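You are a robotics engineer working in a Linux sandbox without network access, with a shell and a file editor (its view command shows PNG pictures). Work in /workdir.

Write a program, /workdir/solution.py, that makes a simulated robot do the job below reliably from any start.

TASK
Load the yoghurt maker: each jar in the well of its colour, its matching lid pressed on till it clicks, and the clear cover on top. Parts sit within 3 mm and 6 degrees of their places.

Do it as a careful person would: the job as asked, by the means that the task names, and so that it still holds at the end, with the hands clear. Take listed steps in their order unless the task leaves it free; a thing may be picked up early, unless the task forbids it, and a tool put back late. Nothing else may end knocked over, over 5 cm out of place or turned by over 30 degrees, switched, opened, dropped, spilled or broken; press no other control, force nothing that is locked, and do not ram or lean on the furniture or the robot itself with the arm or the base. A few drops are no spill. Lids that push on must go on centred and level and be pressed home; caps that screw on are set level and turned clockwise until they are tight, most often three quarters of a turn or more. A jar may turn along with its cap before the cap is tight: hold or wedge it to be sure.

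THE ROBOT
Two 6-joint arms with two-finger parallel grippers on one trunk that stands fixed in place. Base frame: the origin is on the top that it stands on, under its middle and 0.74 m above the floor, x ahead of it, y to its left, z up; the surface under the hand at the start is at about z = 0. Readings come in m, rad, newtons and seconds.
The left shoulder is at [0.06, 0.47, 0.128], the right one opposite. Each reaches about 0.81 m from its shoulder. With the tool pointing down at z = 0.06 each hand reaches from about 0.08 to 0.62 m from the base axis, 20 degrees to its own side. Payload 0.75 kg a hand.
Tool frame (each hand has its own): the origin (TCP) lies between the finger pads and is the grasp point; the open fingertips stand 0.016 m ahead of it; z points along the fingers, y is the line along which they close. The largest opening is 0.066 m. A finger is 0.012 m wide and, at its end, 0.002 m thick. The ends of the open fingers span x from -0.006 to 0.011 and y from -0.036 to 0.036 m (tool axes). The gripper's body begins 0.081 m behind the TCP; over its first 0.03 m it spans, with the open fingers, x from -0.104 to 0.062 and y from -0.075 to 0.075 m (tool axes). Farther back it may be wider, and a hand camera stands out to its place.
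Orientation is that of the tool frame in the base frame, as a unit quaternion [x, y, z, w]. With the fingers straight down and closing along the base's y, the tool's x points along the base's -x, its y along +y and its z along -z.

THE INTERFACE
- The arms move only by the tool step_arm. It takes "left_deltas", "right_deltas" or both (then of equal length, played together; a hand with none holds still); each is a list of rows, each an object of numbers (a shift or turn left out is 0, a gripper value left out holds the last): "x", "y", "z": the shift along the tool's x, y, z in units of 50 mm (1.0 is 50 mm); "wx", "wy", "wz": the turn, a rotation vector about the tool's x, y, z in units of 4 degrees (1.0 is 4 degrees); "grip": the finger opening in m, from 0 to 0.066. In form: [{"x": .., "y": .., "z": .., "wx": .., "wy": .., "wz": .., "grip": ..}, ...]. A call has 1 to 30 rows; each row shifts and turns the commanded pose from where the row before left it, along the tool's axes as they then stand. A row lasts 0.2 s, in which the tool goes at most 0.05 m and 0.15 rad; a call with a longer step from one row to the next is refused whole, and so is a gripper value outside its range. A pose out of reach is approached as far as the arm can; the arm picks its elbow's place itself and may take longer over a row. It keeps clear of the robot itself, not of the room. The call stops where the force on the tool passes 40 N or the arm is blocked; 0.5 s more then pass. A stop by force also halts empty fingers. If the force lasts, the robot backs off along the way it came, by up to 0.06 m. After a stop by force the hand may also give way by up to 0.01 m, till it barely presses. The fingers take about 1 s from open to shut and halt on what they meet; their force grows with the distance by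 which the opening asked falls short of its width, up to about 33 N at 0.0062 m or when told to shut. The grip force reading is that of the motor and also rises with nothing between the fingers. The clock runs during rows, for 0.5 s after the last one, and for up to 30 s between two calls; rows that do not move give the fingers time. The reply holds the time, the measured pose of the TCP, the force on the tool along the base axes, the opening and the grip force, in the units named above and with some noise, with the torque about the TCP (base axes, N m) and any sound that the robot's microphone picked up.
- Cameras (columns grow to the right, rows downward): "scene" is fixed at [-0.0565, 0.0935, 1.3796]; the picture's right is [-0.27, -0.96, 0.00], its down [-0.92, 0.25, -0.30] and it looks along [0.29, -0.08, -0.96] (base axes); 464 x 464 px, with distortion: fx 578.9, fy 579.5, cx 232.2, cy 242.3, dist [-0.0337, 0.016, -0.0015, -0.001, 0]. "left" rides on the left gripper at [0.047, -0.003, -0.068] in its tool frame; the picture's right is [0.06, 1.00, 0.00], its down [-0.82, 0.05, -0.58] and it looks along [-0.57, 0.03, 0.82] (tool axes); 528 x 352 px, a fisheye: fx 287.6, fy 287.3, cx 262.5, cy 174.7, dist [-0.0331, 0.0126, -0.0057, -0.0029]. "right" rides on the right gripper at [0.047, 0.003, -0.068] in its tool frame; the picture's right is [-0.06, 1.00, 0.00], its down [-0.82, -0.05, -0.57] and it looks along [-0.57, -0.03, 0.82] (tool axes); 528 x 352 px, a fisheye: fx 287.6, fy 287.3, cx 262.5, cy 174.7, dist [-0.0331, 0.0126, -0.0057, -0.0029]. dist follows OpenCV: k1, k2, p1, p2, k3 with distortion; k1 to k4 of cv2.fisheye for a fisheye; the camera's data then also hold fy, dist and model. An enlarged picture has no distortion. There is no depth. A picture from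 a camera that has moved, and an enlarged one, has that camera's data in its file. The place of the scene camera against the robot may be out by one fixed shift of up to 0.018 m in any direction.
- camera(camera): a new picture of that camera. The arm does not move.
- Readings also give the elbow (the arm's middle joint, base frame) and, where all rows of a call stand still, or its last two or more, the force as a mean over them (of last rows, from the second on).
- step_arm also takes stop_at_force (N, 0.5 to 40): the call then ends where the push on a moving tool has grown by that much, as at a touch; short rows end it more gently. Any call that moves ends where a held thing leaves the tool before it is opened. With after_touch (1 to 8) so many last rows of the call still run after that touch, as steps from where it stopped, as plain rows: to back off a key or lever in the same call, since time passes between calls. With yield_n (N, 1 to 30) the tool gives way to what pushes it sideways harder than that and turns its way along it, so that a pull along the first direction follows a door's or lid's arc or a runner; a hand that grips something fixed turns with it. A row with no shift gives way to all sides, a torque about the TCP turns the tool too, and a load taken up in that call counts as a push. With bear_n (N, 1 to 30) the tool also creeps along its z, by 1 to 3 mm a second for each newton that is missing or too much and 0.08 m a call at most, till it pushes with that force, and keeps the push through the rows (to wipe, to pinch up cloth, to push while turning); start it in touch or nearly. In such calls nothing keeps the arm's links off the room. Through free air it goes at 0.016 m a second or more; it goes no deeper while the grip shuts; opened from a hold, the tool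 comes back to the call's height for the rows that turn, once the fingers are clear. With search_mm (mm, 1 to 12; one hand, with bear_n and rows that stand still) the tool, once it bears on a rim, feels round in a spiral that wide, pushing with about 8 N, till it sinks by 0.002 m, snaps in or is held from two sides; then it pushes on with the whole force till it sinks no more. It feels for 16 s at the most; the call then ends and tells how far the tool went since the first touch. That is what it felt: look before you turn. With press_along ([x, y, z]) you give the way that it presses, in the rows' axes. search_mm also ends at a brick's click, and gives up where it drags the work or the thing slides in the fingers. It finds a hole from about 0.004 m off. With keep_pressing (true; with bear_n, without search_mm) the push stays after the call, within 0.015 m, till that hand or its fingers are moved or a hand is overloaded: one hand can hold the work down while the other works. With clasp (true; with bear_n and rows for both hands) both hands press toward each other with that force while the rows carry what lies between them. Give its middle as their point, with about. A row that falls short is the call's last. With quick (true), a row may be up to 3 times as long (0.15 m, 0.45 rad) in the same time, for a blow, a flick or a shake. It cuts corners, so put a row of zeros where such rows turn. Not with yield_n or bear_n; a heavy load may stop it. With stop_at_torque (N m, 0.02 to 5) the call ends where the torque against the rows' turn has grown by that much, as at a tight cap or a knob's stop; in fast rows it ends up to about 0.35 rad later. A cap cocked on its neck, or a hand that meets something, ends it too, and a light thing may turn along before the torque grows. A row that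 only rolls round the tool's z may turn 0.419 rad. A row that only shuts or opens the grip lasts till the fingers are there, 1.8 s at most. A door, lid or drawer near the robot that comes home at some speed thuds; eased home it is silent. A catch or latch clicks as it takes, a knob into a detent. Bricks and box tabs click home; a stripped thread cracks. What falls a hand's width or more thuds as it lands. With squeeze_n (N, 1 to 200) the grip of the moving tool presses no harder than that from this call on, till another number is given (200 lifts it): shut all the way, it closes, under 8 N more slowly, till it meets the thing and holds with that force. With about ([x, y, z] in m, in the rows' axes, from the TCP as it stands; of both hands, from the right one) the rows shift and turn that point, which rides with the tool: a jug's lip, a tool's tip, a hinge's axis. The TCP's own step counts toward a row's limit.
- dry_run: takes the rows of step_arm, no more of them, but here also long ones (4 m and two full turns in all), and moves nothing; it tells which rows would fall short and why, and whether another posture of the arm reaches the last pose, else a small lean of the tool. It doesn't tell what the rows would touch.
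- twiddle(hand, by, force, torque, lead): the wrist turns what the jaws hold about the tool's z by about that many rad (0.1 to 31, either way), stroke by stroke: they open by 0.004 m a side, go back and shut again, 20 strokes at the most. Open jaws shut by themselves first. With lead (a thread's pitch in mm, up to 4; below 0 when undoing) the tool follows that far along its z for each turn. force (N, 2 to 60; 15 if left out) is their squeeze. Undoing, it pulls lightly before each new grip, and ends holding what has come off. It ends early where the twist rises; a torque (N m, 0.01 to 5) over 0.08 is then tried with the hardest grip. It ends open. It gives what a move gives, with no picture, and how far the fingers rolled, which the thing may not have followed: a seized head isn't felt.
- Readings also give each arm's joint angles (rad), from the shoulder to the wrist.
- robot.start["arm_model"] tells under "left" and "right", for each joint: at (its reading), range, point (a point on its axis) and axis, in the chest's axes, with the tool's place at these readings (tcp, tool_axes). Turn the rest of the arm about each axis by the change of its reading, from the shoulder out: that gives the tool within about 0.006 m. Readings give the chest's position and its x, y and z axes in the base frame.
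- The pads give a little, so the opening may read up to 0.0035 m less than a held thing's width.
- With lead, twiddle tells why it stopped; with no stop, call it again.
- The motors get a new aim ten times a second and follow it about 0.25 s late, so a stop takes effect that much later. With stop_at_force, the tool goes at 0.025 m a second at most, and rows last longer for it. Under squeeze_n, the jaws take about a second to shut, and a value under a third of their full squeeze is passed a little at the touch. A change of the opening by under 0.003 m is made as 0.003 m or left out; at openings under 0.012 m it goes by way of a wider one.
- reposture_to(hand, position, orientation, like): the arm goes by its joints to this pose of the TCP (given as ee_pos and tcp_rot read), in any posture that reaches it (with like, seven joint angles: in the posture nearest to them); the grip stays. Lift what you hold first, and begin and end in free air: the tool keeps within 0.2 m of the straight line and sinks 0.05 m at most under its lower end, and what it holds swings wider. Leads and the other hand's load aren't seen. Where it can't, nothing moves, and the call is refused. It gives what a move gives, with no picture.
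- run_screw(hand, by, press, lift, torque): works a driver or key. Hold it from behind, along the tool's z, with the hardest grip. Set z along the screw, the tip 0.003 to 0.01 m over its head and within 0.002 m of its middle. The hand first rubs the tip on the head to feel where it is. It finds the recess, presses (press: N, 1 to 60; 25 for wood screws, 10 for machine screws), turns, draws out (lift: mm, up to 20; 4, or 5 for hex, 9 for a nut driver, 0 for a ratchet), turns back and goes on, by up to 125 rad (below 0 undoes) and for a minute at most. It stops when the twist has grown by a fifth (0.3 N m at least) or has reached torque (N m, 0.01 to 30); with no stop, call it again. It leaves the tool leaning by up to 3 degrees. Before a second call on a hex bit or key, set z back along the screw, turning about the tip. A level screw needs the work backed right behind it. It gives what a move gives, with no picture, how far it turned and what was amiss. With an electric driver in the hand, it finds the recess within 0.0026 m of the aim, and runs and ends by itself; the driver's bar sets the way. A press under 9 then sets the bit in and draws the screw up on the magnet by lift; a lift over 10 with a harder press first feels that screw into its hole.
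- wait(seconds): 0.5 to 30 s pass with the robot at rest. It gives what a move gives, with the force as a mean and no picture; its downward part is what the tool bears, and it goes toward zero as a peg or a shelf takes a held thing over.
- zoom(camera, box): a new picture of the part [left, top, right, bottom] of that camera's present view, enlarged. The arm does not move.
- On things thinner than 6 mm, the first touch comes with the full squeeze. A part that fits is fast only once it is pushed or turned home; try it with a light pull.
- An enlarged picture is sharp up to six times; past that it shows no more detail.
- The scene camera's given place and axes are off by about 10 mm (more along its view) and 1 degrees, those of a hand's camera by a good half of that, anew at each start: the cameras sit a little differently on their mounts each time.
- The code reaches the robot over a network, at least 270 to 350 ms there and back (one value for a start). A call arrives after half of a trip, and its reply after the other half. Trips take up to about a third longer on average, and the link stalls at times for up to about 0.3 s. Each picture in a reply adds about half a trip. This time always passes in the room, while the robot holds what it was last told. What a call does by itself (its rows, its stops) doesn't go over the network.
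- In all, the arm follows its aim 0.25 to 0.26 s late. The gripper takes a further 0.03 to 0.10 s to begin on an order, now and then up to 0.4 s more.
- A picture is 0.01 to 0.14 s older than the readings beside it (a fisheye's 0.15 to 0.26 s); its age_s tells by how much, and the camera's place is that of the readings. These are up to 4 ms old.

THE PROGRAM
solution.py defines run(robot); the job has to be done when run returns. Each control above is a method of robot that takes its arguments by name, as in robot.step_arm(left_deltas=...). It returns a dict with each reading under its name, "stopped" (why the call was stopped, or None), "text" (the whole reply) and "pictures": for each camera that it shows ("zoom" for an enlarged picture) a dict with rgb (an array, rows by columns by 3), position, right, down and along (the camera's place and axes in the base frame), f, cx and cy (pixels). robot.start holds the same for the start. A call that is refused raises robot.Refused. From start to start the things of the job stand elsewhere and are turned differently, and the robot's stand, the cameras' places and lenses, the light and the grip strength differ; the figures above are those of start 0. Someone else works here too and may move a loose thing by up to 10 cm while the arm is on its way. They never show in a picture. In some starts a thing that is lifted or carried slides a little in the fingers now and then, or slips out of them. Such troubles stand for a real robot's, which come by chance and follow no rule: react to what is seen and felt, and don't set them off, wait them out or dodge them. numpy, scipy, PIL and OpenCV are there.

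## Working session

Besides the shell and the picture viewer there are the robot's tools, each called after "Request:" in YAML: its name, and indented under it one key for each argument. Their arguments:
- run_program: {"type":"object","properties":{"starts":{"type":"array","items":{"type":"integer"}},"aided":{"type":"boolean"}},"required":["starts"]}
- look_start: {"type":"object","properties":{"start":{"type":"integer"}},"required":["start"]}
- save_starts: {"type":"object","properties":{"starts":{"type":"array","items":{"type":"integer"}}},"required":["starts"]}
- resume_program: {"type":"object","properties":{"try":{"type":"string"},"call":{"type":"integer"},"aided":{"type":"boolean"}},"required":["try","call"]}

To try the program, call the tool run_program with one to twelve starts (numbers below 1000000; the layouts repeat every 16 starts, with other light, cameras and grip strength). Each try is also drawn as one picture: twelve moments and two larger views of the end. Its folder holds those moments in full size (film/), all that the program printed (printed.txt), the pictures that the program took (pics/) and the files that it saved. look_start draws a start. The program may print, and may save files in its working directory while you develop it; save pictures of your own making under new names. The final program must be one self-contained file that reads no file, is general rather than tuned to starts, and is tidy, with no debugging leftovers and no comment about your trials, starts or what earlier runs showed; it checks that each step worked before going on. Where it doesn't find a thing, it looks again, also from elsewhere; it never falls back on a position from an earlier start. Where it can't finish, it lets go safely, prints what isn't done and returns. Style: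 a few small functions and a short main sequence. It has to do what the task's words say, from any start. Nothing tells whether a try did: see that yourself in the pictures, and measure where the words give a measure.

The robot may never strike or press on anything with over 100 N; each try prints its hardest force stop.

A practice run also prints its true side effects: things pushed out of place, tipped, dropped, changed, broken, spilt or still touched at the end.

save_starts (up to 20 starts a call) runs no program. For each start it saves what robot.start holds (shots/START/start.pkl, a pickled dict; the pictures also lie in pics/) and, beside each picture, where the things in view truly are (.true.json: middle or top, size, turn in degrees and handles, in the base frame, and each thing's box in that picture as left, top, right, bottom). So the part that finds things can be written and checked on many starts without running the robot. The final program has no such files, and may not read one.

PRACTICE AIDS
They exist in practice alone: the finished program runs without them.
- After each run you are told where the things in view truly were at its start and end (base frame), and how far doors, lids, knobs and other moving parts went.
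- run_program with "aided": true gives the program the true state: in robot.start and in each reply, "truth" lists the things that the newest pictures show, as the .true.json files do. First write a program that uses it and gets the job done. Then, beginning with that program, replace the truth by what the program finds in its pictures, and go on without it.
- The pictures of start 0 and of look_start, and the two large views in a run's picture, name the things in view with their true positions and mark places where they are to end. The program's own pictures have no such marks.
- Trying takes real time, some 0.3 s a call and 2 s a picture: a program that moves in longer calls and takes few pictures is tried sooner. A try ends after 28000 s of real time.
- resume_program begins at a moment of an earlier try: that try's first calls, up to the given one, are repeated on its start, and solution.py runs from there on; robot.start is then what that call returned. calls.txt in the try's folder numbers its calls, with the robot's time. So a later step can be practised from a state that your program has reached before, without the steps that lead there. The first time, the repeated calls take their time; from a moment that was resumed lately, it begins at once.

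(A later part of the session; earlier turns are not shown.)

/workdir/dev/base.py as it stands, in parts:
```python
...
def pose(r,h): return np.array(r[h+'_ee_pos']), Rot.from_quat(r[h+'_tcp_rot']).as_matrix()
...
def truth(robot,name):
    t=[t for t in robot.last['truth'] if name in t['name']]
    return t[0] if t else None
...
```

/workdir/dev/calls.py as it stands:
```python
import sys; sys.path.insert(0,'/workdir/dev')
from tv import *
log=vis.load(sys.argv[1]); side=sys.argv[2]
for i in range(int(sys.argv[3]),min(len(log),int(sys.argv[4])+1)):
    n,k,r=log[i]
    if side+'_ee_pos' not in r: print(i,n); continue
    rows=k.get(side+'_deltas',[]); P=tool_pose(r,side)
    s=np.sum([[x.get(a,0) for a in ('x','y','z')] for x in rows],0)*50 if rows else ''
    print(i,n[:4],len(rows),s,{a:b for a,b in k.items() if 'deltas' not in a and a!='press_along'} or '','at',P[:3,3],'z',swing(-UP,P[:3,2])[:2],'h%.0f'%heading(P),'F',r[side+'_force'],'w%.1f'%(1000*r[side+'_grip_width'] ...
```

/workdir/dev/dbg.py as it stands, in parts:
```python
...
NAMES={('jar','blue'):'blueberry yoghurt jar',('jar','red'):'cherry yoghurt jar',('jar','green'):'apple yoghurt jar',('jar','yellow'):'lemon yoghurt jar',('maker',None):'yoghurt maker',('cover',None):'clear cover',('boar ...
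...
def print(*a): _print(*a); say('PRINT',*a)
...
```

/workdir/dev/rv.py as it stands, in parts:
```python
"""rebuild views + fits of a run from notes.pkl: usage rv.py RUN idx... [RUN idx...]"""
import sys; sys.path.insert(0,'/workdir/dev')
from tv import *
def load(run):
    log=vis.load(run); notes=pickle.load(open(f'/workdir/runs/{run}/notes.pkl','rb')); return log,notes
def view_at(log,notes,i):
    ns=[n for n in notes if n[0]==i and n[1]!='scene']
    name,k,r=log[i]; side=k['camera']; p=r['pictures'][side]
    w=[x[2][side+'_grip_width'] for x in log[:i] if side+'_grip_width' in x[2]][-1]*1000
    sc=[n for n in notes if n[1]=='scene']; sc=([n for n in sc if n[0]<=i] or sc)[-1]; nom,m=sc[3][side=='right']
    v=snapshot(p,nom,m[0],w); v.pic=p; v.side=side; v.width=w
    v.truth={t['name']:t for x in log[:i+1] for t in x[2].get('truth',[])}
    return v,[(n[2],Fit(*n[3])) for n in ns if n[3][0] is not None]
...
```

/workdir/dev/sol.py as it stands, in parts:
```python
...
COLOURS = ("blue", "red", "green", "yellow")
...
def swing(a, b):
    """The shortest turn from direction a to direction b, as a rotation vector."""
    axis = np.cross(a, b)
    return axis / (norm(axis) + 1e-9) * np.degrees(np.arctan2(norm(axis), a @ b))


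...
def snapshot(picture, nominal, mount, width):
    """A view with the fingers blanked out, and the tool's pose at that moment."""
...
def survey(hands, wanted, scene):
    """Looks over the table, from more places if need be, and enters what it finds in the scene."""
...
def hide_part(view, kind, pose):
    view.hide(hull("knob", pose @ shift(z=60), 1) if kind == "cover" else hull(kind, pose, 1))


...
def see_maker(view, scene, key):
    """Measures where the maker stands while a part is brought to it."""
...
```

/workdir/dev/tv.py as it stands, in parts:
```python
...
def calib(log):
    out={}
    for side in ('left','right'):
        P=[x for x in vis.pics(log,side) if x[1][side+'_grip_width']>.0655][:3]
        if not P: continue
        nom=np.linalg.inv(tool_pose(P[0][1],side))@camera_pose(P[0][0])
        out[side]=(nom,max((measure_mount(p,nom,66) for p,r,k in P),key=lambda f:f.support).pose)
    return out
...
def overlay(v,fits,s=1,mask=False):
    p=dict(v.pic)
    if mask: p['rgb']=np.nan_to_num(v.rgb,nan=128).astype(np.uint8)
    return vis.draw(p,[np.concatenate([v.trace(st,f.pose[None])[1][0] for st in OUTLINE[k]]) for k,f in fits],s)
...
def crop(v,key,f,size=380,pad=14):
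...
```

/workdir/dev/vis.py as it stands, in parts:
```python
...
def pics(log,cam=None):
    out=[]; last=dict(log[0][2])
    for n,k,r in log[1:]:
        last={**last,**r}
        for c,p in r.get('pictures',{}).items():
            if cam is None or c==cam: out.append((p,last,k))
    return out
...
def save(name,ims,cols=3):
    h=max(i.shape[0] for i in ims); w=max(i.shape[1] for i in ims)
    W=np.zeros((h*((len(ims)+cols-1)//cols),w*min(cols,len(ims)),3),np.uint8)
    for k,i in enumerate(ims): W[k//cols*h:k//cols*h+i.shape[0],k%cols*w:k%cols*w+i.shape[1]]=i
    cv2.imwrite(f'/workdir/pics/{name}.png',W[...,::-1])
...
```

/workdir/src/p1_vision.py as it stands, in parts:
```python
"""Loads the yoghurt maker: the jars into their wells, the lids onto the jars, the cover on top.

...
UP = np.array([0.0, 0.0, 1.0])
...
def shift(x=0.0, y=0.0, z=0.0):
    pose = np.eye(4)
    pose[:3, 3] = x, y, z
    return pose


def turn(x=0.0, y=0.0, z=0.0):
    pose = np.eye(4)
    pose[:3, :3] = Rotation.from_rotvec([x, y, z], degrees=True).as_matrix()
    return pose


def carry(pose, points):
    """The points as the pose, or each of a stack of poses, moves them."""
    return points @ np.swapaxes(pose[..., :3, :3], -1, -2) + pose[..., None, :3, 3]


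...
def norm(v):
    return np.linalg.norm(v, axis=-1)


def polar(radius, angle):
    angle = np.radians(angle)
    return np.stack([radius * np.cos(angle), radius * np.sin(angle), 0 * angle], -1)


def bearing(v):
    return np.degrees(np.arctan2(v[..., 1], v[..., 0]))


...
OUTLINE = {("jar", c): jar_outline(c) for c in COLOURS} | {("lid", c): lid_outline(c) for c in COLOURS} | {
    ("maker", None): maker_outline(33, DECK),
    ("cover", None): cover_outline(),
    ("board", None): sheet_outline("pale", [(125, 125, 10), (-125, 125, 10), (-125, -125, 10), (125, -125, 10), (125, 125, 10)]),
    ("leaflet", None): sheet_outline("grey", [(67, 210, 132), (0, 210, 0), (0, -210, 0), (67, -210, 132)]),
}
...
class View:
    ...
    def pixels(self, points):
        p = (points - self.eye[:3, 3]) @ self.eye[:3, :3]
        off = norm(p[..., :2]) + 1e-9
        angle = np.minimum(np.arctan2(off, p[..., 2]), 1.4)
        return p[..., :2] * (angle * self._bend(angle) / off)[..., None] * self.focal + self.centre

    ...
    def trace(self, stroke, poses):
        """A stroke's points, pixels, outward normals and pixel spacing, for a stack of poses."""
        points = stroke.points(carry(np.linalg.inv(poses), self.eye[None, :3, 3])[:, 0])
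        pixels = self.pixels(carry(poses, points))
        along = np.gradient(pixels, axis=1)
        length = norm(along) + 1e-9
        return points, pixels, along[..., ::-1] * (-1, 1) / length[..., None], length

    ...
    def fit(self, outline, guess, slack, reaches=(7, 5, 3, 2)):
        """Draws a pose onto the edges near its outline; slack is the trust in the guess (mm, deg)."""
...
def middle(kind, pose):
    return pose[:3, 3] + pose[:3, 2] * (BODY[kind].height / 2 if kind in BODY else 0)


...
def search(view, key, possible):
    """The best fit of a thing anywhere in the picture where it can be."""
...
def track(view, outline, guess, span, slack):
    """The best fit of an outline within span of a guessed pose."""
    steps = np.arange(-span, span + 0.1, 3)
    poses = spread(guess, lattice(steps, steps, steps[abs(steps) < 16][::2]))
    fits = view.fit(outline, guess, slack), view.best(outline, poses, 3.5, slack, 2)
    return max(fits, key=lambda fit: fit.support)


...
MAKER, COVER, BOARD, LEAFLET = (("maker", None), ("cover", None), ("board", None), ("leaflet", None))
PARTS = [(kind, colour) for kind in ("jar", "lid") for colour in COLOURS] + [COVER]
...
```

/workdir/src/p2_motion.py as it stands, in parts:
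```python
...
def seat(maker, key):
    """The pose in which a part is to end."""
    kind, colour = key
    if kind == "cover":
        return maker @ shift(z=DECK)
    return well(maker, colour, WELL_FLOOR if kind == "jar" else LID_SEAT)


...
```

View /workdir/pics/x.png

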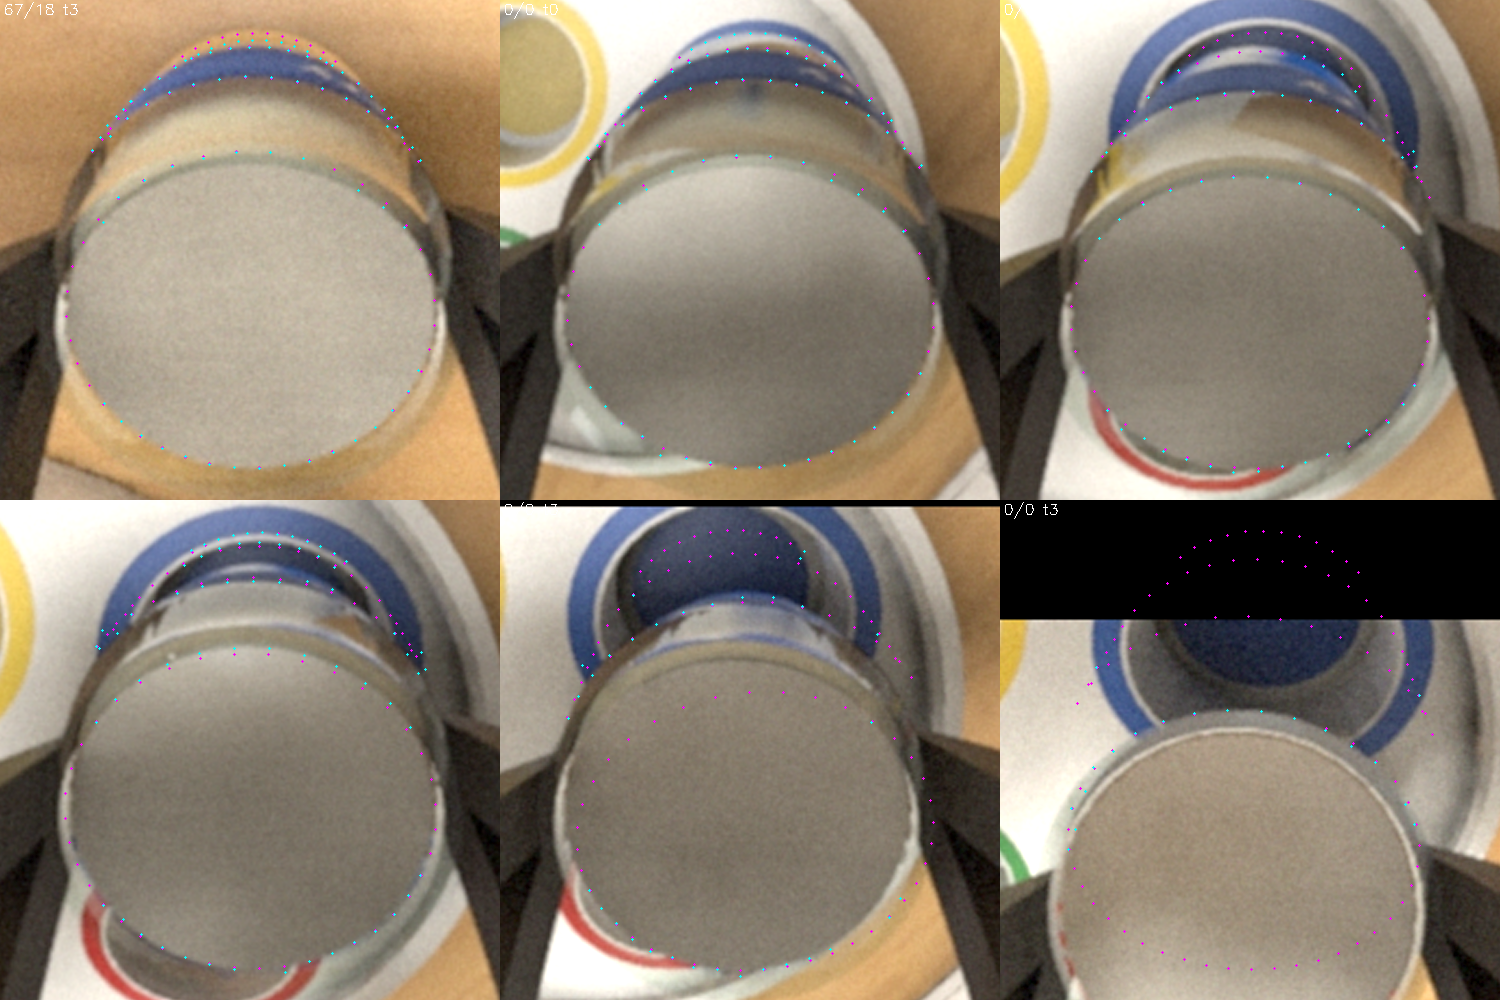

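```bash
cd /workdir && cat > dev/t23.py <<'EOF'
"""per placement stats from traces"""
import sys,re,glob,numpy as np,collections
np.set_printoptions(precision=1,suppress=True,linewidth=170)
rows=[]
for f in sorted(sum([glob.glob(f'/workdir/runs/{a}*/trace.txt') for a in sys.argv[1:] if a[0]!='-'],[])):
    cur=None
    for l in open(f):
        m=re.match(r'\[(\d+)\] PLAN (.*) (left|right) tilt (-?\d+) .*',l)
        if m:
            cur=dict(run=f.split('/')[-2],i=m[1],name=m[2],side=m[3],tilt=int(m[4]),e=[]) if 'final' in l else None
            if cur: rows.append(cur)
        m=re.match(r'\[\d+\]\s+off \[(.*)\] t([\d.]+) true \[(.*)\] t(\d+)',l)
        if m and cur:
            a,b=np.array(m[1].split(),float),np.array(m[3].split(),float)
            cur['e'].append([np.hypot(*(a-b)[:2]),(a-b)[2],abs(float(m[2])-float(m[4])),a[2]])
G=collections.defaultdict(list)
for r in rows:
    if len(r['e'])>1:
        e=np.array(r['e']); low=e[1:]; r['s']=[len(e),np.median(low[:,0]),np.median(abs(low[:,1])),np.median(low[:,2]),low[:,2].max()]; G[r['name'].split()[-1],r['tilt']].append(r['s'])
        if '-v' in sys.argv and (r['s'][0]>10 or r['s'][4]>4): print(r['run'],r['i'],r['name'],r['side'],r['tilt'],np.array(r['s']))
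print('kind tilt n | looks, xy, z, tilt median, tilt max: median / max')
for k in sorted(G): v=np.array(G[k]); print(k,len(v),np.median(v,0),v.max(0))
EOF
python dev/t23.py 013 014 -v
```

```text
013_start21 20 blue jar left 15 [11.   1.3  1.6  0.5  1. ]
013_start21 100 red jar right 0 [9.  1.3 0.3 1.7 4.7]
013_start6 20 blue jar left 0 [25.   2.3  0.4  3.4  5.8]
013_start6 227 green lid left 5 [4.  0.4 1.8 6.8 7.2]
013_start6 255 green lid right 5 [8.  0.8 1.2 0.2 6.9]
013_start7 45 blue jar left 0 [27.   2.5  0.3  4.5  5.6]
013_start7 119 red jar left 15 [16.   1.   0.7  0.5  0.9]
013_start7 278 green lid left 5 [3.  1.3 1.  5.5 5.8]
014_start11 195 yellow jar left 15 [12.   0.6  0.3  0.7  1.4]
014_start12 195 yellow jar left 15 [12.   0.7  0.6  0.8  1.9]
014_start13 241 blue lid right 0 [4.  0.8 0.9 5.6 5.6]
014_start3 20 blue jar left 15 [11.   0.4  0.3  0.5  0.9]
014_start4 89 blue jar right 0 [35.  12.6  3.7 18.9 49.9]
014_start4 383 green jar right 0 [21.   2.2  0.3  3.4  4.8]
014_start4 444 yellow jar left 15 [24.   0.4  0.2  0.5  0.9]
014_start9 74 blue jar left 10 [11.   0.7  0.3  0.5  0.8]
kind tilt n | looks, xy, z, tilt median, tilt max: median / max
('cover', 0) 6 [6.  1.6 0.6 0.7 0.9] [6.  3.3 5.8 1.8 2. ]
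('cover', 10) 2 [3.5 3.1 2.6 1.1 1.1] [5.  3.1 3.  1.7 1.9]
('cover', 15) 1 [3.  1.4 1.1 0.8 1.2] [3.  1.4 1.1 0.8 1.2]
('jar', 0) 30 [6.  1.1 0.3 0.8 1.8] [35.  12.6  3.7 18.9 49.9]
('jar', 5) 5 [5.  0.8 0.5 0.5 0.5] [5.  1.  1.4 0.5 0.9]
('jar', 10) 6 [7.  1.  0.3 0.5 0.9] [11.   2.1  0.8  0.6  1.5]
('jar', 15) 9 [11.   0.7  0.5  0.6  1. ] [24.   1.6  1.6  0.8  2. ]
('lid', 0) 8 [4.  0.8 0.4 0.9 1.2] [7.  1.1 1.4 5.6 5.6]
('lid', 5) 8 [4.  0.8 0.5 0.9 1.4] [8.  1.3 1.8 6.8 7.2]
('lid', 10) 12 [3.5 0.9 0.3 0.8 0.9] [6.  1.9 1.  1.1 1.7]
('lid', 15) 7 [5.  0.7 0.3 0.7 1.4] [9.  1.3 0.5 1.6 2.1]
```

```bash
cd /workdir && grep "^\[" runs/014_start4/trace.txt | awk -F'[][]' '$2>=444 && $2<=515' | grep -v "track" | cut -c1-100; python dev/calls.py 014_start4 left 460 490 | grep -v camera | cut -c1-130
```

```text
[444]  SEATED True green jar [-2.2 -1.6  2.1] t2.5 true [-0.7  1.4  0. ] t0
[444] PLAN yellow jar left tilt 15 roll 0 to [278.7 -89.5   9.1] final cost [104.6   3.5]
[455]  took True w 48.8 [-0.5 -0.6 -1.1  0.7  0.  -0.2]
[458]    off [ 14.1 -14.  100.2] t4.9 true [ 10.4 -12.3 100. ] t5 Fz -6.5
[460]    off [ 4.1  2.6 93.9] t1.0 true [ 3.4  2.7 93. ] t1 Fz 1.5
[462]    off [-1.8  0.3 47.4] t0.9 true [-2.6  0.7 47. ] t1 Fz 0.3
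[464]    off [ 0.5 -1.7 34.1] t0.3 true [ 0.4 -1.3 34. ] t1 Fz 2.7
[466]    off [ 0.5  0.6 24.8] t0.3 true [ 0.4  0.7 25. ] t0 Fz 0.7
[468]    off [-1.7 -1.3 33.8] t0.5 true [-1.6 -1.3 34. ] t0 Fz -4.9
[470]    off [-0.6  1.6 23. ] t0.5 true [-0.6  1.7 23. ] t0 Fz -1.8
[472]    off [ 1.7 -0.  29.3] t0.3 true [ 1.4 -0.3 29. ] t1 Fz -6.9
[474]    off [ 0.8 -0.5 22.5] t0.4 true [ 0.4  0.7 16. ] t1 Fz 1.2
[476]    off [ 1.2 -3.3 33.7] t0.7 true [ 0.4 -2.3 28. ] t1 Fz -2.2
[478]    off [-0.7  2.1 22.2] t0.9 true [-0.6  1.7 22. ] t1 Fz 0.5
[480]    off [ 0.5 -0.2 26.1] t0.4 true [ 0.4 -1.3 26. ] t1 Fz -6.2
[482]    off [-1.7  1.4 25. ] t0.2 true [-1.6  0.7 25. ] t0 Fz -0.9
[484]    off [-0.5 -1.5 31.6] t0.4 true [-0.6 -1.3 31. ] t1 Fz -5.1
[486]    off [-0.3  0.6 29.7] t0.1 true [ 0.4 -0.3 29. ] t1 Fz 0.1
[488]    off [ 0.8 -0.9 25.6] t0.2 true [ 0.4 -1.3 25. ] t0 Fz 13.0
[490]    off [ 1.7 -1.8 32.5] t0.2 true [ 1.4 -2.3 32. ] t0 Fz -3.8
[492]    off [-0.1  1.5 21.9] t0.3 true [-0.6  0.7 22. ] t1 Fz -2.4
[494]    off [ 0.2 -1.7 35.8] t0.8 true [ 0.4 -1.3 35. ] t0 Fz -4.4
[496]    off [-0.5  1.8 22.1] t0.4 true [-0.6  1.7 22. ] t1 Fz -1.9
[498]    off [ 0.8 -0.9 34. ] t0.4 true [ 0.4 -1.3 34. ] t1 Fz -4.0
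[500]    off [ 0.4  0.8 27.4] t0.1 true [ 0.4  0.7 27. ] t0 Fz -1.9
[502]    off [-0.2  0.5 19.2] t0.3 true [-0.6  0.7 19. ] t1 Fz 1.4
[502]  entered
[504]  bear (4, 1.4) {} moved [ 0.2 -0.6 -2.4] F [-2.8, 7.3, 0.2]
[505]    off [ 0.  -1.4  0. ] t0.4 true [ 0.4 -1.3  0. ] t0 Fz 0.2
[509]  SEATED True yellow jar [-0.2 -0.7  0.3] t0.3 true [ 0.4 -1.3  0. ] t0
[509] PLAN blue lid left tilt 15 roll 330 to [342.8 -52.7  72.6] final cost [76.5  3.5]
461 step 6 [13.8 -3.6 46.1]  at [267.9 -73.9 127.3] z [-12.8  -8.6] h-45 F [6.2, -16.9, 0.3] w48.6  
463 step 3 [ 5.3  4.3 32.1]  at [271.1 -76.  114. ] z [-13.   -8.1] h-45 F [-0.2, -0.1, 2.7] w48.6  
465 step 2 [2.1 2.  4.5]  at [271.2 -74.3 105. ] z [-12.4  -8. ] h-45 F [-0.3, -0.7, 0.7] w48.6  
467 step 2 [-4.2 -3.1 -8.4]  at [269.6 -76.2 113.9] z [-12.7  -7.4] h-45 F [-4.9, 12.9, -4.9] w48.6  
469 step 2 [-0.1  3.1 -5.6]  at [270.5 -73.8 103.2] z [-12.1  -7.6] h-45 F [6.5, -17.8, -1.8] w48.6  
471 step 2 [ -5.7  -2.2 -10.2]  at [272.2 -74.7 109.3] z [-12.6  -8.2] h-45 F [1.8, -5.3, -6.9] w48.6  
473 step 5 [11.5  1.  30.1]  at [271.6 -74.9 102.5] z [-12.7  -8.1] h-45 F [0.8, -0.2, 1.2] w48.6  
475 step 2 [-10.2  -2.6 -26. ]  at [271.8 -77.2 113.9] z [-13.3  -7.9] h-45 F [2.4, -6.6, -2.2] w48.6  
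477 step 2 [7.5 4.1 8.4]  at [271.2 -74.3 108. ] z [-12.4  -7.7] h-45 F [7.4, -16.0, 0.5] w48.6  
479 step 2 [ -8.3  -3.3 -12.1]  at [271.6 -75.9 111.8] z [-12.8  -8.3] h-45 F [0.2, -2.8, -6.2] w48.6  
481 step 2 [5.  0.8 1.5]  at [269.9 -74.1 111.1] z [-12.9  -8. ] h-45 F [7.0, -18.2, -0.9] w48.6  
483 step 2 [-2.  -0.2  6.7]  at [270.9 -76.4 117.5] z [-13.5  -8.2] h-45 F [-4.6, 9.5, -5.1] w48.6  
485 step 2 [5.1 3.8 6.9]  at [271.3 -74.7 115.4] z [-13.1  -8.2] h-45 F [0.2, 0.1, 0.1] w48.6  
487 step 5 [ 1.4  0.1 11.4]  at [272.  -75.6 111.2] z [-13.6  -8.5] h-45 F [0.3, -3.3, 13.0] w48.6  
489 step 2 [ -6.9  -2.  -14.5]  at [272.8 -76.9 118.1] z [-13.1  -8.6] h-45 F [-5.3, 14.2, -3.8] w48.6  
```

```bash
cd /workdir && cat > dev/mkbench.py <<'EOF'
"""collect held-part pictures with the maker in view + truth -> dev/bench.pkl (index only)"""
import sys,re; sys.path.insert(0,'/workdir/dev')
from rv import *
B=[]
for run in sorted(os.path.basename(r) for a in sys.argv[1:] for r in glob.glob(f'/workdir/runs/{a}*')):
    log,notes=load(run); plans=[(int(m[1]),int(m[2])) for l in open(f'/workdir/runs/{run}/trace.txt') for m in [re.match(r'\[(\d+)\] PLAN .* tilt (-?\d+) ',l)] if m]
    last=-1; cnt=0
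    for n in notes:
        if n[1]!='over': continue
        i,key=n[0],n[2]; p,tilt=[x for x in plans if x[0]<i][-1]
        cnt=cnt+1 if p==last else 0; last=p
        if cnt>5 and cnt%4: continue
        v,fits=view_at(log,notes,i)
        try: M=see_maker(v,{MAKER:dict(fits)[MAKER].pose},key) if 0 else dict(fits)[MAKER].pose
        except Trouble: continue
        m=v.truth['yoghurt maker']; t=v.truth[NAMES[key]]; MT=shift(*1000*np.array(m['centre'][:2]))@turn(z=m['yaw'])
        hide_part(v,key[0],n[3][0])
        if key!=COVER:
            for other in PARTS[:PARTS.index(key)]: hide_part(v,other[0],seat(M,other))
            M=v.fit(OUTLINE[MAKER],M,(5,3),(3,2,2)).pose
        true=carry(M@np.linalg.inv(MT),1000*np.array([t['centre']]))[0]
        sc=[x for x in notes if x[1]=='scene']; nom,mt=([x for x in sc if x[0]<=i])[-1][3][v.side=='right']
        pic=dict(v.pic); pic['rgb']=cv2.imencode('.png',pic['rgb'])[1]
        B.append(dict(run=run,i=i,key=key,tilt=tilt,pic=pic,cam=(nom,mt[0],v.width),M=M,centre=true,lean=t['tilt'],old=n[3][0],plan=p,h=1000*t['centre'][2]-middle(key[0],seat(np.eye(4),key))[2]))
pickle.dump(B,open('/workdir/dev/bench.pkl','wb')); print(len(B))
EOF
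time python dev/mkbench.py 013 014; ls -la dev/bench.pkl; python - <<'EOF'
import pickle
log=pickle.load(open('/workdir/runs/014_start4/log.pkl','rb'))
print([t for t in log[161][2]['truth'] if 'blueb' in t['name']])
EOF
```

```text
498
-rw-r--r-- 1 agent agent 138400923 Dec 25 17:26 dev/bench.pkl
[{'name': 'blueberry yoghurt jar', 'centre': [0.357, -0.073, 0.084], 'size': [0.05, 0.05, 0.072], 'yaw': 157.0, 'tilt': 39, 'foot_top_z': [0.034, 0.133]}]
real	0m22.627s
user	0m19.129s
sys	0m1.322s
```

```bash
cd /workdir && grep "^\[" runs/014_start8/trace.txt | awk -F'[][]' '$2<=125' | cut -c1-110; python - <<'EOF'
import sys; sys.path.insert(0,'/workdir/dev')
from rv import *
log,notes=load('014_start8'); ims=[]
for n in notes:
    if n[1]=='scene' and ('jar','blue') in n[2]: P=n[2]['jar','blue']; print(n[0],middle('jar',P),P[:3,2]*100)
cams=[i for i,x in enumerate(log) if x[0]=='camera']; print(cams[:40])
for i in (cams[0],cams[1],cams[8],cams[9]):
    v,fits=view_at(log,notes,i); ims.append(overlay(v,fits[-1:],1.45))
vis.save('rv',ims,2)
EOF
```

```text
[20] SURVEY missing [] [(array([0.3, 3.9, 0.5]), np.float64(0.97)), (array([ 4.8,  1.3, -2.1]), np.float64(0.9
[20] PLAN blue jar left tilt -35 roll 195 to [150.  15.   0.]  cost [152.   19.8]
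[23]   track blue jar s53 q26 [ 8.7 -2.5 -2.2 -1.9 -8.2 -3.3]
[25]   track blue jar s47 q12 [-3.9  9.3 11.2  0.7 -0.9  1.4]
[26]  took False w 65.9 
[26] PLAN blue jar left tilt -35 roll 180 to [150.  15.   0.]  cost [151.6  19.4]
[30]   track blue jar s61 q30 [  1.1  -6.6 -10.   -0.6  -4.5  -1.2]
[32]   track blue jar s52 q17 [-5.7  4.1  7.1 -0.  -0.1 -0. ]
[34]   track blue jar s58 q15 [ 1.  -0.1  5.4 -0.4 -3.9 -0.7]
[36]   track blue jar s54 q3 [ 2.2  1.3 -4.9  0.1  0.3  0.3]
[38]   track blue jar s51 q13 [ 8.9 -0.7 -7.7 -0.5 -1.3 -1.5]
[40]   track blue jar s57 q2 [ 1.4  0.6 -0.6 -0.1 -0.8 -0.2]
[42]   track blue jar s44 q2 [ 1.4  0.5 -0.1 -0.1 -0.3 -0.2]
[42]  TROUBLE the blue jar is not where it was
[44] PRINT Starting afresh: the blue jar is not where it was
[64] SURVEY missing [] [(array([0.3, 3.9, 0.5]), np.float64(0.97)), (array([ 4.8,  1.3, -2.1]), np.float64(0.9
[64] PLAN blue jar left tilt -35 roll 180 to [150.  15.   0.]  cost [153.5  21.3]
[66]   track blue jar s57 q20 [-8.6 -3.3 10.8 -1.3 -4.  -2.5]
[68]   track blue jar s56 q18 [ 7.9  3.  -3.7 -0.8 -3.6 -1.4]
[70]   track blue jar s52 q25 [ 11.7   0.6 -13.   -0.5  -2.9  -0.9]
[71]  took False w 65.9 
[71] PLAN blue jar left tilt -40 roll 180 to [150.  15.   0.]  cost [163.9  21.2]
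[75]   track blue jar s57 q27 [-2.3  0.6  1.   0.2 -1.6  0.7]
[77]   track blue jar s54 q28 [ 5.1  1.5  0.4  0.  -2.3  0.3]
[79]   track blue jar s44 q17 [ 0.9  1.3  3.5 -0.2 -4.5 -0.3]
[79]  TROUBLE the blue jar is not where it was
[81] PRINT Starting afresh: the blue jar is not where it was
[101] SURVEY missing [] [(array([0.3, 3.9, 0.5]), np.float64(0.97)), (array([ 4.8,  1.2, -2.1]), np.float64(0.
[101] PLAN blue jar left tilt 90 roll 330 to [  79.5 -109.5   25. ]  cost [424.9  53.5]
[104]   track blue jar s77 q39 [21.1  0.   5.4  0.1  1.3  0.4]
[106]   track blue jar s83 q53 [ 1.7 -3.4 -6.3 -0.  -1.3  1.6]
[108]   track blue jar s81 q49 [-0.   1.5 -2.3 -0.  -1.4  1.2]
[110]   track blue jar s79 q51 [ 0.3  1.1 -1.1 -0.  -0.5  0.4]
[112]   track blue jar s82 q47 [-0.6 -1.7  0.8  0.   0.3 -0.2]
[112]  took True w 48.7 [-0.2  0.2  1.2 -0.2 -0.6  0.3]
[115]   track blue jar s85 q52 [ 0.   0.2  0.2  0.2  0.2 -0. ]
[117]  bear (3, 2.6) {} moved [  0.7  -0.8 -20.1] F [-0.5, 3.3, 6.3]
[120]  set down [ 107.2 -136.7   39.1] (array([ 110., -131.,   25.]), 90)
[120] PLAN blue jar right tilt -45 roll 180 to [  90. -195.    0.]  cost [204.9  64.1]
20 [508.5 288.7  33.1] [-81.7  -3.5  57.5]
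64 [506.9 288.5  36.6] [-84.8  -5.   52.8]
101 [508.2 289.9  33.1] [99.8 -6.1 -1.5]
427 [364.1 -62.6  51.4] [-6.8  6.9 99.5]
[4, 6, 8, 10, 13, 15, 17, 19, 23, 25, 30, 32, 34, 36, 38, 40, 42, 48, 50, 52, 54, 57, 59, 61, 63, 66, 68, 70, 75, 77, 79, 85, 87, 89, 91, 94, 96, 98, 100, 104]
```

View /workdir/pics/rv.png

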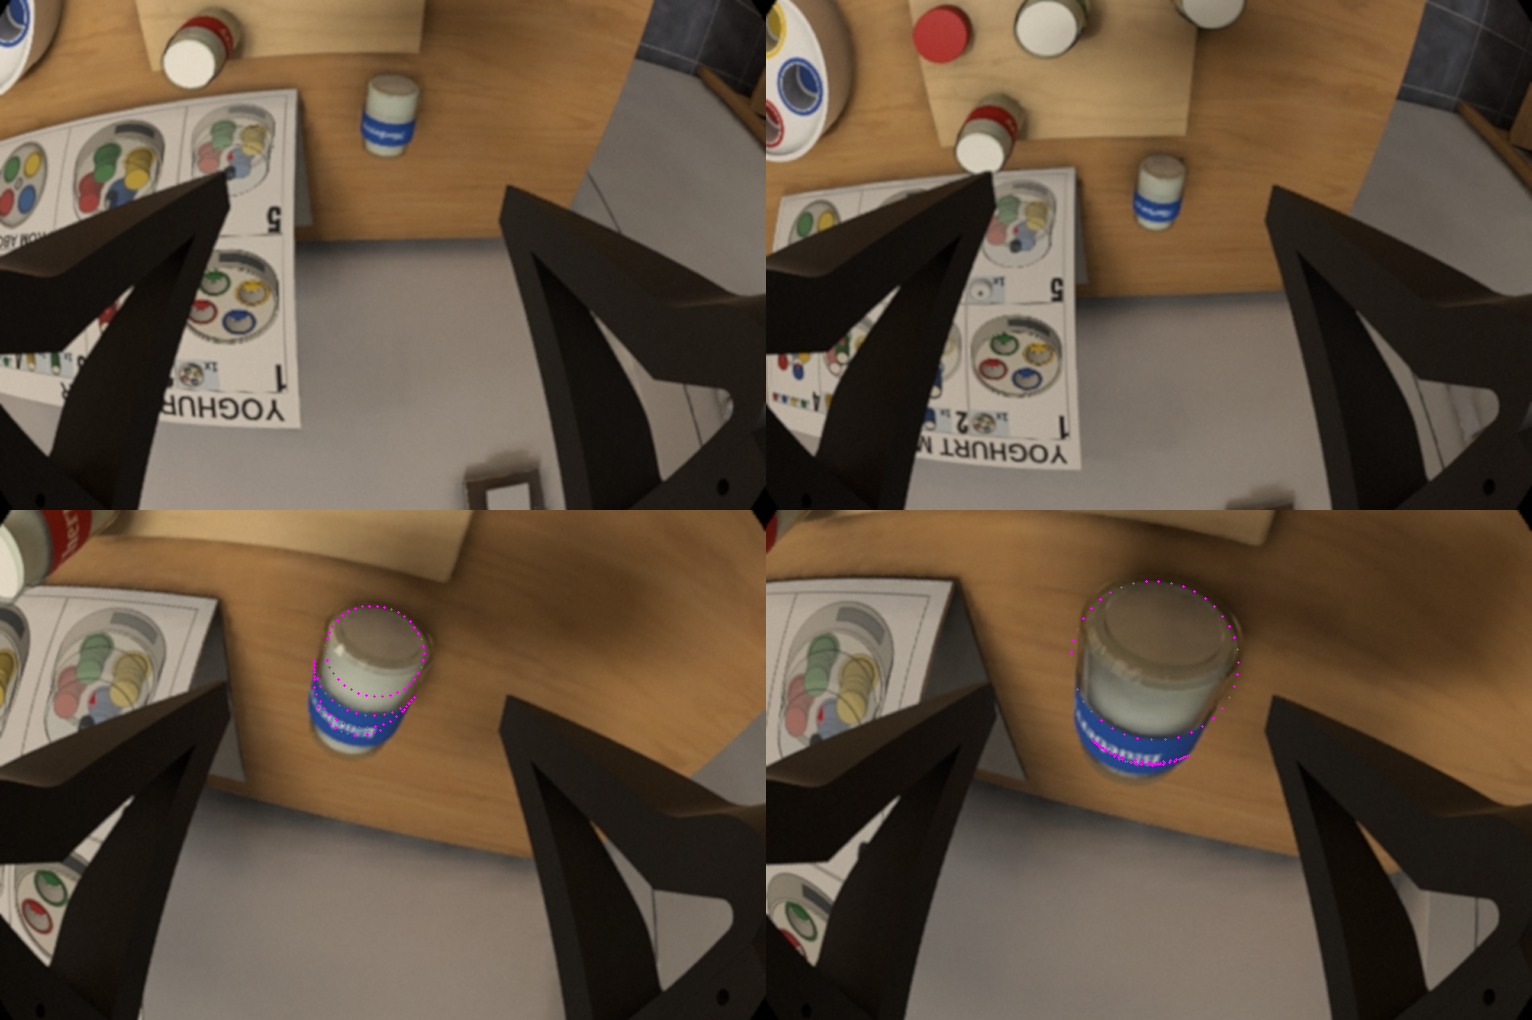

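```bash
cd /workdir && cat > dev/t24.py <<'EOF'
import sys; sys.path.insert(0,'/workdir/dev')
from rv import *
log,notes=load('014_start8'); key=('jar','blue'); ims=[]
P=[n[2][key] for n in notes if n[1]=='scene' and key in n[2]]
for i in (4,6,23,25):
    v,fits=view_at(log,notes,i); s=search(v,key,lambda p:norm(p-middle('jar',P[2]))<100)
    t=track(v,OUTLINE[key],P[2],30,(15,15)); flip=t.pose@shift(z=82)@turn(x=180); u=v.fit(OUTLINE[key],flip,(5,5))
    print(i,*['s%d q%d %s %s|'%(100*f.support,100*f.quality,middle('jar',f.pose),f.pose[:3,2]*100) for f in (s,t,u)])
    ims+=[crop(v,key,f,330,10) for f in (s,t,u)]
vis.save('x',[ims[j] for j in (0,3,6,9,1,4,7,10,2,5,8,11)],4)
EOF
python dev/t24.py
```

```text
4 s62 q34 [506.9 269.   34.1] [-81.8   1.   57.6]| s69 q31 [506.7 269.8  25.9] [99.8 -5.9 -3.9]| s54 q4 [517.1 269.4  24.1] [-99.6   4.2   8.4]|
6 s70 q31 [499.6 270.8  25.3] [99.7 -7.2 -3.3]| s72 q34 [502.6 270.9  21.9] [99.8 -6.4 -1.5]| s57 q20 [501.3 271.   23.6] [-95.    2.6  31. ]|
23 s76 q31 [520.7 288.8  27.4] [100.   -0.9   2. ]| s77 q30 [519.1 288.9  28.5] [100.   -2.    0.9]| s44 q3 [528.6 288.8  28.6] [-99.8   5.6  -0.6]|
25 s71 q24 [525.3 294.6  27.7] [99.9  1.   3.2]| s67 q24 [526.1 294.5  27.4] [99.9  1.8  3.2]| s40 q3 [535.  294.8  28.1] [-99.9   2.2  -3.8]|
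```

View /workdir/pics/x.png

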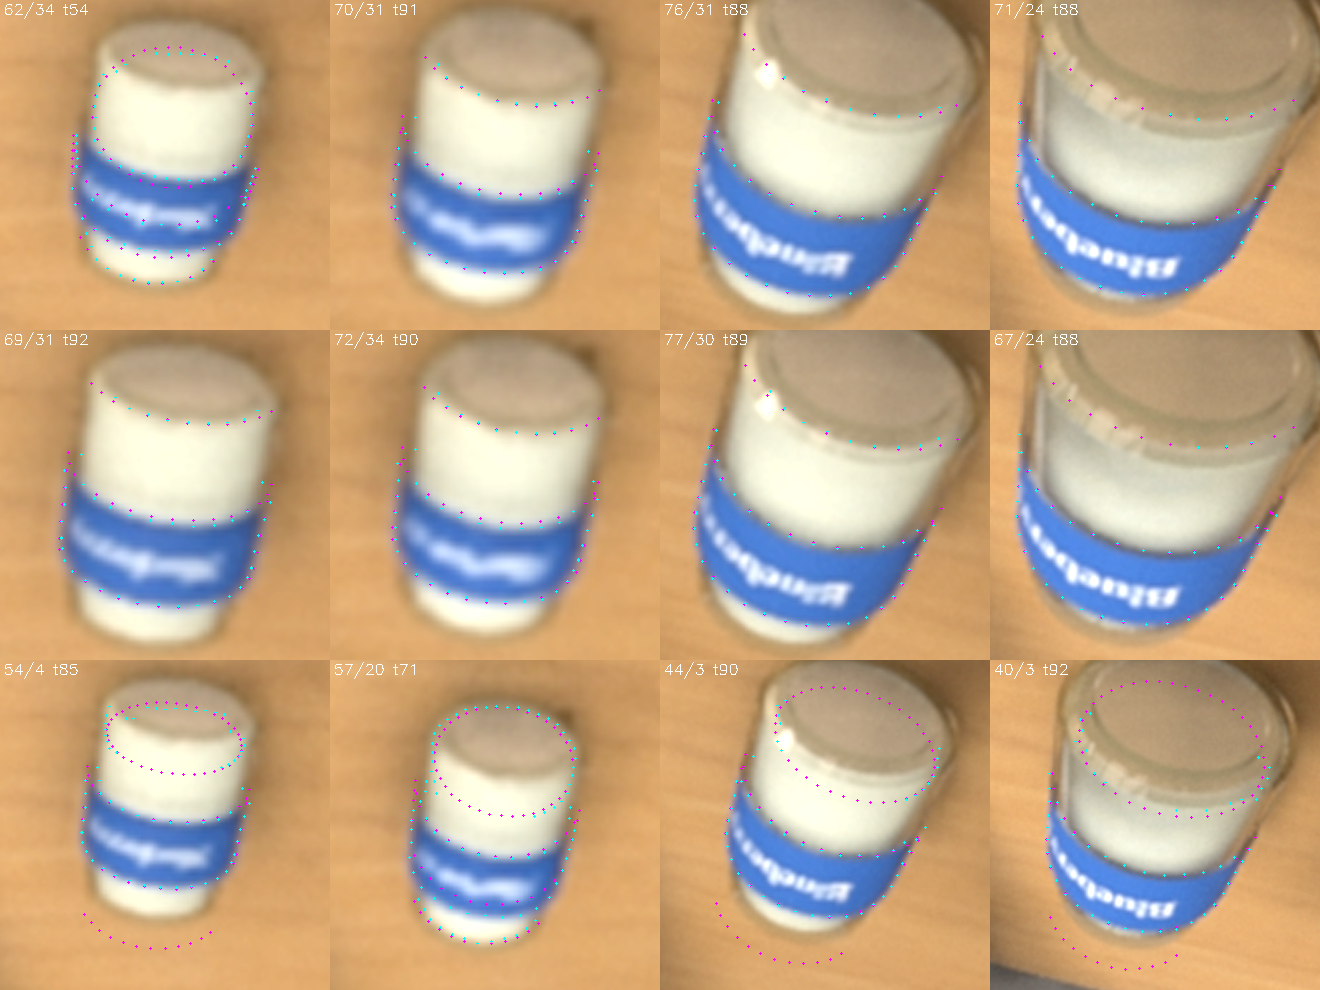

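```bash
cd /workdir && cat > dev/t25.py <<'EOF'
import sys; sys.path.insert(0,'/workdir/dev')
from rv import *
ims=[]
for run,i in (('014_start8',106),('014_start8',108),('014_start8',110),('013_start21',65),('013_start21',67)):
    log,notes=load(run); v,fits=view_at(log,notes,i); key,f=fits[0]
    f=v.fit(OUTLINE[key][2:],f.pose,(5,5),(5,3,2,2)); e=carry(np.linalg.inv(f.pose),v.eye[None,:3,3])[0]; print(e,f.support)
    # plane through the axis, facing the eye
    a=bearing(e); U,Z=np.meshgrid(np.arange(-30,30,.2),np.arange(85,-15,-.2)); pts=polar(U,a+90+0*U)+Z[...,None]*UP
    rgb=cv2.remap(v.pic['rgb'],v.pixels(carry(f.pose,pts.reshape(-1,3))).reshape(*U.shape,2).astype(np.float32),None,cv2.INTER_CUBIC)
    # surface r=23
    A=np.degrees(np.arcsin(np.clip(U/23,-1,1))); pts=polar(23+0*U,a+A)+Z[...,None]*UP
    rgb2=cv2.remap(v.pic['rgb'],v.pixels(carry(f.pose,pts.reshape(-1,3))).reshape(*U.shape,2).astype(np.float32),None,cv2.INTER_CUBIC)
    im=np.vstack([rgb,rgb2]); im=(255*(im/max(150,np.percentile(im,98))).clip(0,1)**.8).astype(np.uint8)
    for off in (0,500):
        for z in range(0,81,10):
            for u in range(-25,26,5): cv2.circle(im,(int((u+30)*5),off+int((85-z)*5)),1,(255,0,255),-1)
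    ims.append(im)
vis.save('x',ims,5)
EOF
python dev/t25.py
```

```text
[-129.8    2.3    1.1] 0.8808965177953345
[-95.6  -2.1   0. ] 0.8297872340425532
[-78.2  -2.1  -2.7] 0.8723404255319149
[-132.1   -2.3   54.2] 0.9324840140776782
[-112.8   -0.1   43.4] 0.8667162349598133
```

View /workdir/pics/x.png

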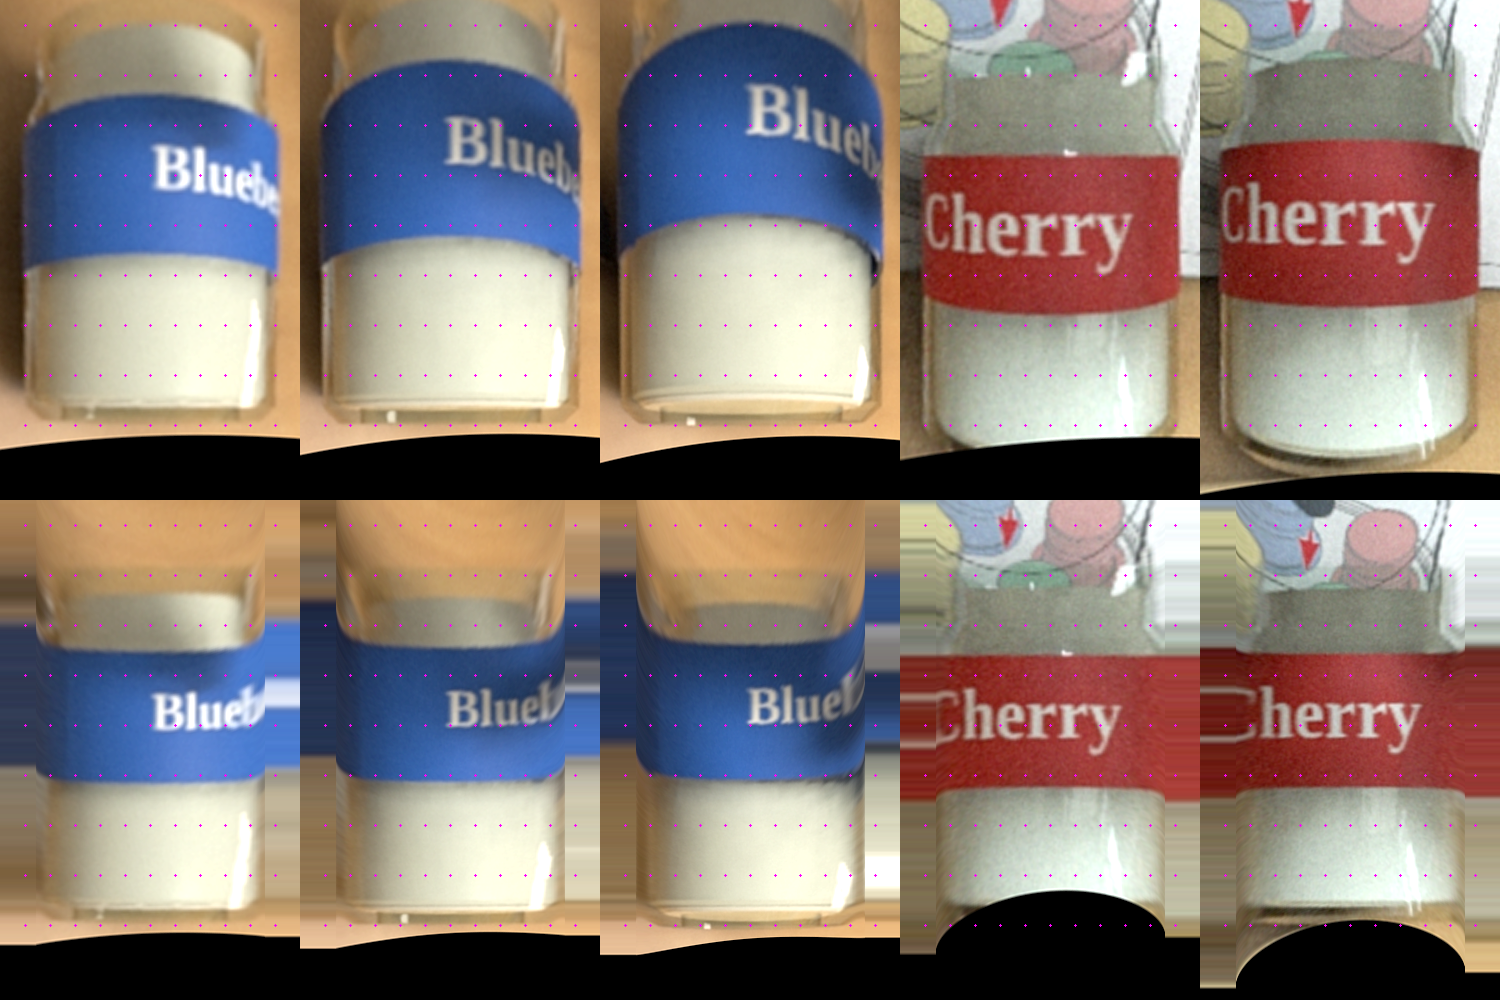

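```bash
cd /workdir && cat > dev/mksurvey.py <<'EOF'
import sys; sys.path.insert(0,'/workdir/dev')
from rv import *
S=[]
for run in sorted(os.path.basename(r) for a in sys.argv[1:] for r in glob.glob(f'/workdir/runs/{a}*')):
    log=vis.load(run); C=calib(log); n=6 if run<'010' else 8; pics=[]; T={t['name']:t for t in log[0][2].get('truth',[])}
    for p,r,k in vis.pics(log):
        if k.get('camera') in C and p.get('model')=='fisheye' and len(pics)<n:
            T.update({t['name']:t for t in r.get('truth',[])}); q=dict(p); q['rgb']=cv2.imencode('.png',p['rgb'])[1]; pics.append((q,(*C[k['camera']],66)))
    S.append(dict(run=run,pics=pics,T=T))
pickle.dump(S,open('/workdir/dev/survey.pkl','wb')); print(len(S))
EOF
python dev/mksurvey.py 009 013 014; cat > dev/bs.py <<'EOF'
"""survey benchmark for jars: X='code' python dev/bs.py"""
import sys; sys.path.insert(0,'/workdir/dev')
from rv import *
import sol
from multiprocessing import Pool
exec(os.environ.get('X',''),sol.__dict__); globals().update({k:v for k,v in sol.__dict__.items() if k[0]!='_'})
S=pickle.load(open('/workdir/dev/survey.pkl','rb'))
def unpack(p,cam):
    p=dict(p); p['rgb']=cv2.imdecode(p['rgb'],1); v=snapshot(p,*cam); v.pic=p; return v
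try: AX=pickle.load(open('/workdir/dev/axes.pkl','rb'))
except: AX={}
def job(j):
    s=S[j]; V=[unpack(*x) for x in s['pics']]; out=[]; L=int(s['run'].split('t')[-1])%16
    for n,c in enumerate(COLOURS):
        key=('jar',c); t=s['T'][NAMES[key]]; C=1000*np.array(t['centre'])
        if t['tilt']<20 and n!=j%4: continue
        F=[search(v,key,lambda p:norm(p-C)<90) for v in V]
        ax=AX.get((L,c),UP) if t['tilt']>20 else UP
        R=[(f.quality,f.support,norm(swing(f.pose[:3,2],ax)),norm(middle('jar',f.pose)-C),i,f.pose[:3,2]) for i,f in enumerate(F) if f.pose is not None]
        out.append((s['run'],L,c,t['tilt'],t['yaw'],R))
    return out
if __name__=='__main__':
    R=sum(Pool(2).map(job,range(len(S))),[])
    if '-ax' in sys.argv:
        for run,L,c,t,yaw,r in sorted(R,key=lambda x:x[1]):
            if t>20: print(run,L,c,t,yaw,[(int(100*x[0]),int(bearing(x[5])),int(norm(swing(UP,x[5])))) for x in sorted(r,key=lambda x:-x[0])[:4]])
    for name,sel in (('lying',lambda t:t>20),('upright',lambda t:t<=20)):
        right=np.array([max([x[0] for x in r if x[2]<14 and x[3]<45]+[0]) for run,L,c,t,yaw,r in R if sel(t)]); wrong=np.array([max([x[0] for x in r if not(x[2]<14 and x[3]<45)]+[0]) for run,L,c,t,yaw,r in R if sel(t)])
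        print(name,len(right),'right q',100*np.percentile(right,[0,10,50]),'wrong q',100*np.percentile(wrong,[50,90,100]),'ratio%',100*np.sort(wrong/(right+1e-3))[-4:],[x[0][4:] for x,a,b in zip([x for x in R if sel(x[3])],right,wrong) if b>.8*a])
EOF
time python dev/bs.py -ax
```

```text
24
009_start18 2 blue 90 -5.0 [(47, 84, 90), (35, 92, 80), (30, 85, 88)]
009_start21 5 red 48 71.0 [(54, 8, 44), (49, -3, 43), (44, 1, 56), (6, -144, 49)]
013_start21 5 red 48 71.0 [(64, 1, 42), (64, 10, 42), (25, 1, 48), (3, -89, 48)]
013_start7 7 blue 90 -175.0 [(34, 93, 95), (31, 118, 57), (31, -98, 52)]
014_start8 8 blue 90 -94.0 [(34, -179, 55), (32, -4, 91), (28, 178, 73), (27, -3, 92)]
009_start25 9 blue 90 -4.0 [(51, 87, 83), (43, 86, 89), (36, 89, 87)]
014_start9 9 blue 90 -4.0 [(54, 88, 87), (50, 86, 85), (39, 87, 89), (37, 89, 86)]
009_start43 11 blue 90 -102.0 [(38, -19, 87), (30, -19, 89), (27, -22, 84)]
014_start11 11 blue 90 -102.0 [(39, -18, 92), (36, -18, 91), (31, -20, 89), (28, -22, 85)]
009_start28 12 yellow 90 8.0 [(49, 98, 89), (33, -86, 48), (26, 99, 81)]
014_start12 12 yellow 90 8.0 [(56, 94, 96), (55, 92, 95), (39, 96, 92)]
009_start29 13 blue 90 170.0 [(39, 78, 87), (31, 84, 84), (26, 89, 58)]
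014_start13 13 blue 90 170.0 [(47, 78, 84), (42, 78, 84), (41, 77, 87), (36, 79, 87)]
009_start30 14 blue 90 -87.0 [(65, 4, 90), (38, -170, 56), (27, 3, 92)]
009_start46 14 blue 90 -87.0 [(61, 3, 88), (37, -170, 55), (26, 3, 93)]
lying 15 right q [0. 0. 0.] wrong q [49.8 63.5 65.7] ratio% [56609.5 61484.7 64920.4 65715. ] ['start18', 'start21', 'start25', 'start28', 'start29', 'start30', 'start43', 'start46', 'start21', 'start7', 'start11', 'start12', 'start13', 'start8', 'start9']
upright 22 right q [27.  34.  44.6] wrong q [ 1.1  8.8 26.8] ratio% [10.3 34.1 36.4 63. ] []
real	0m13.159s
user	0m19.741s
sys	0m0.730s
```

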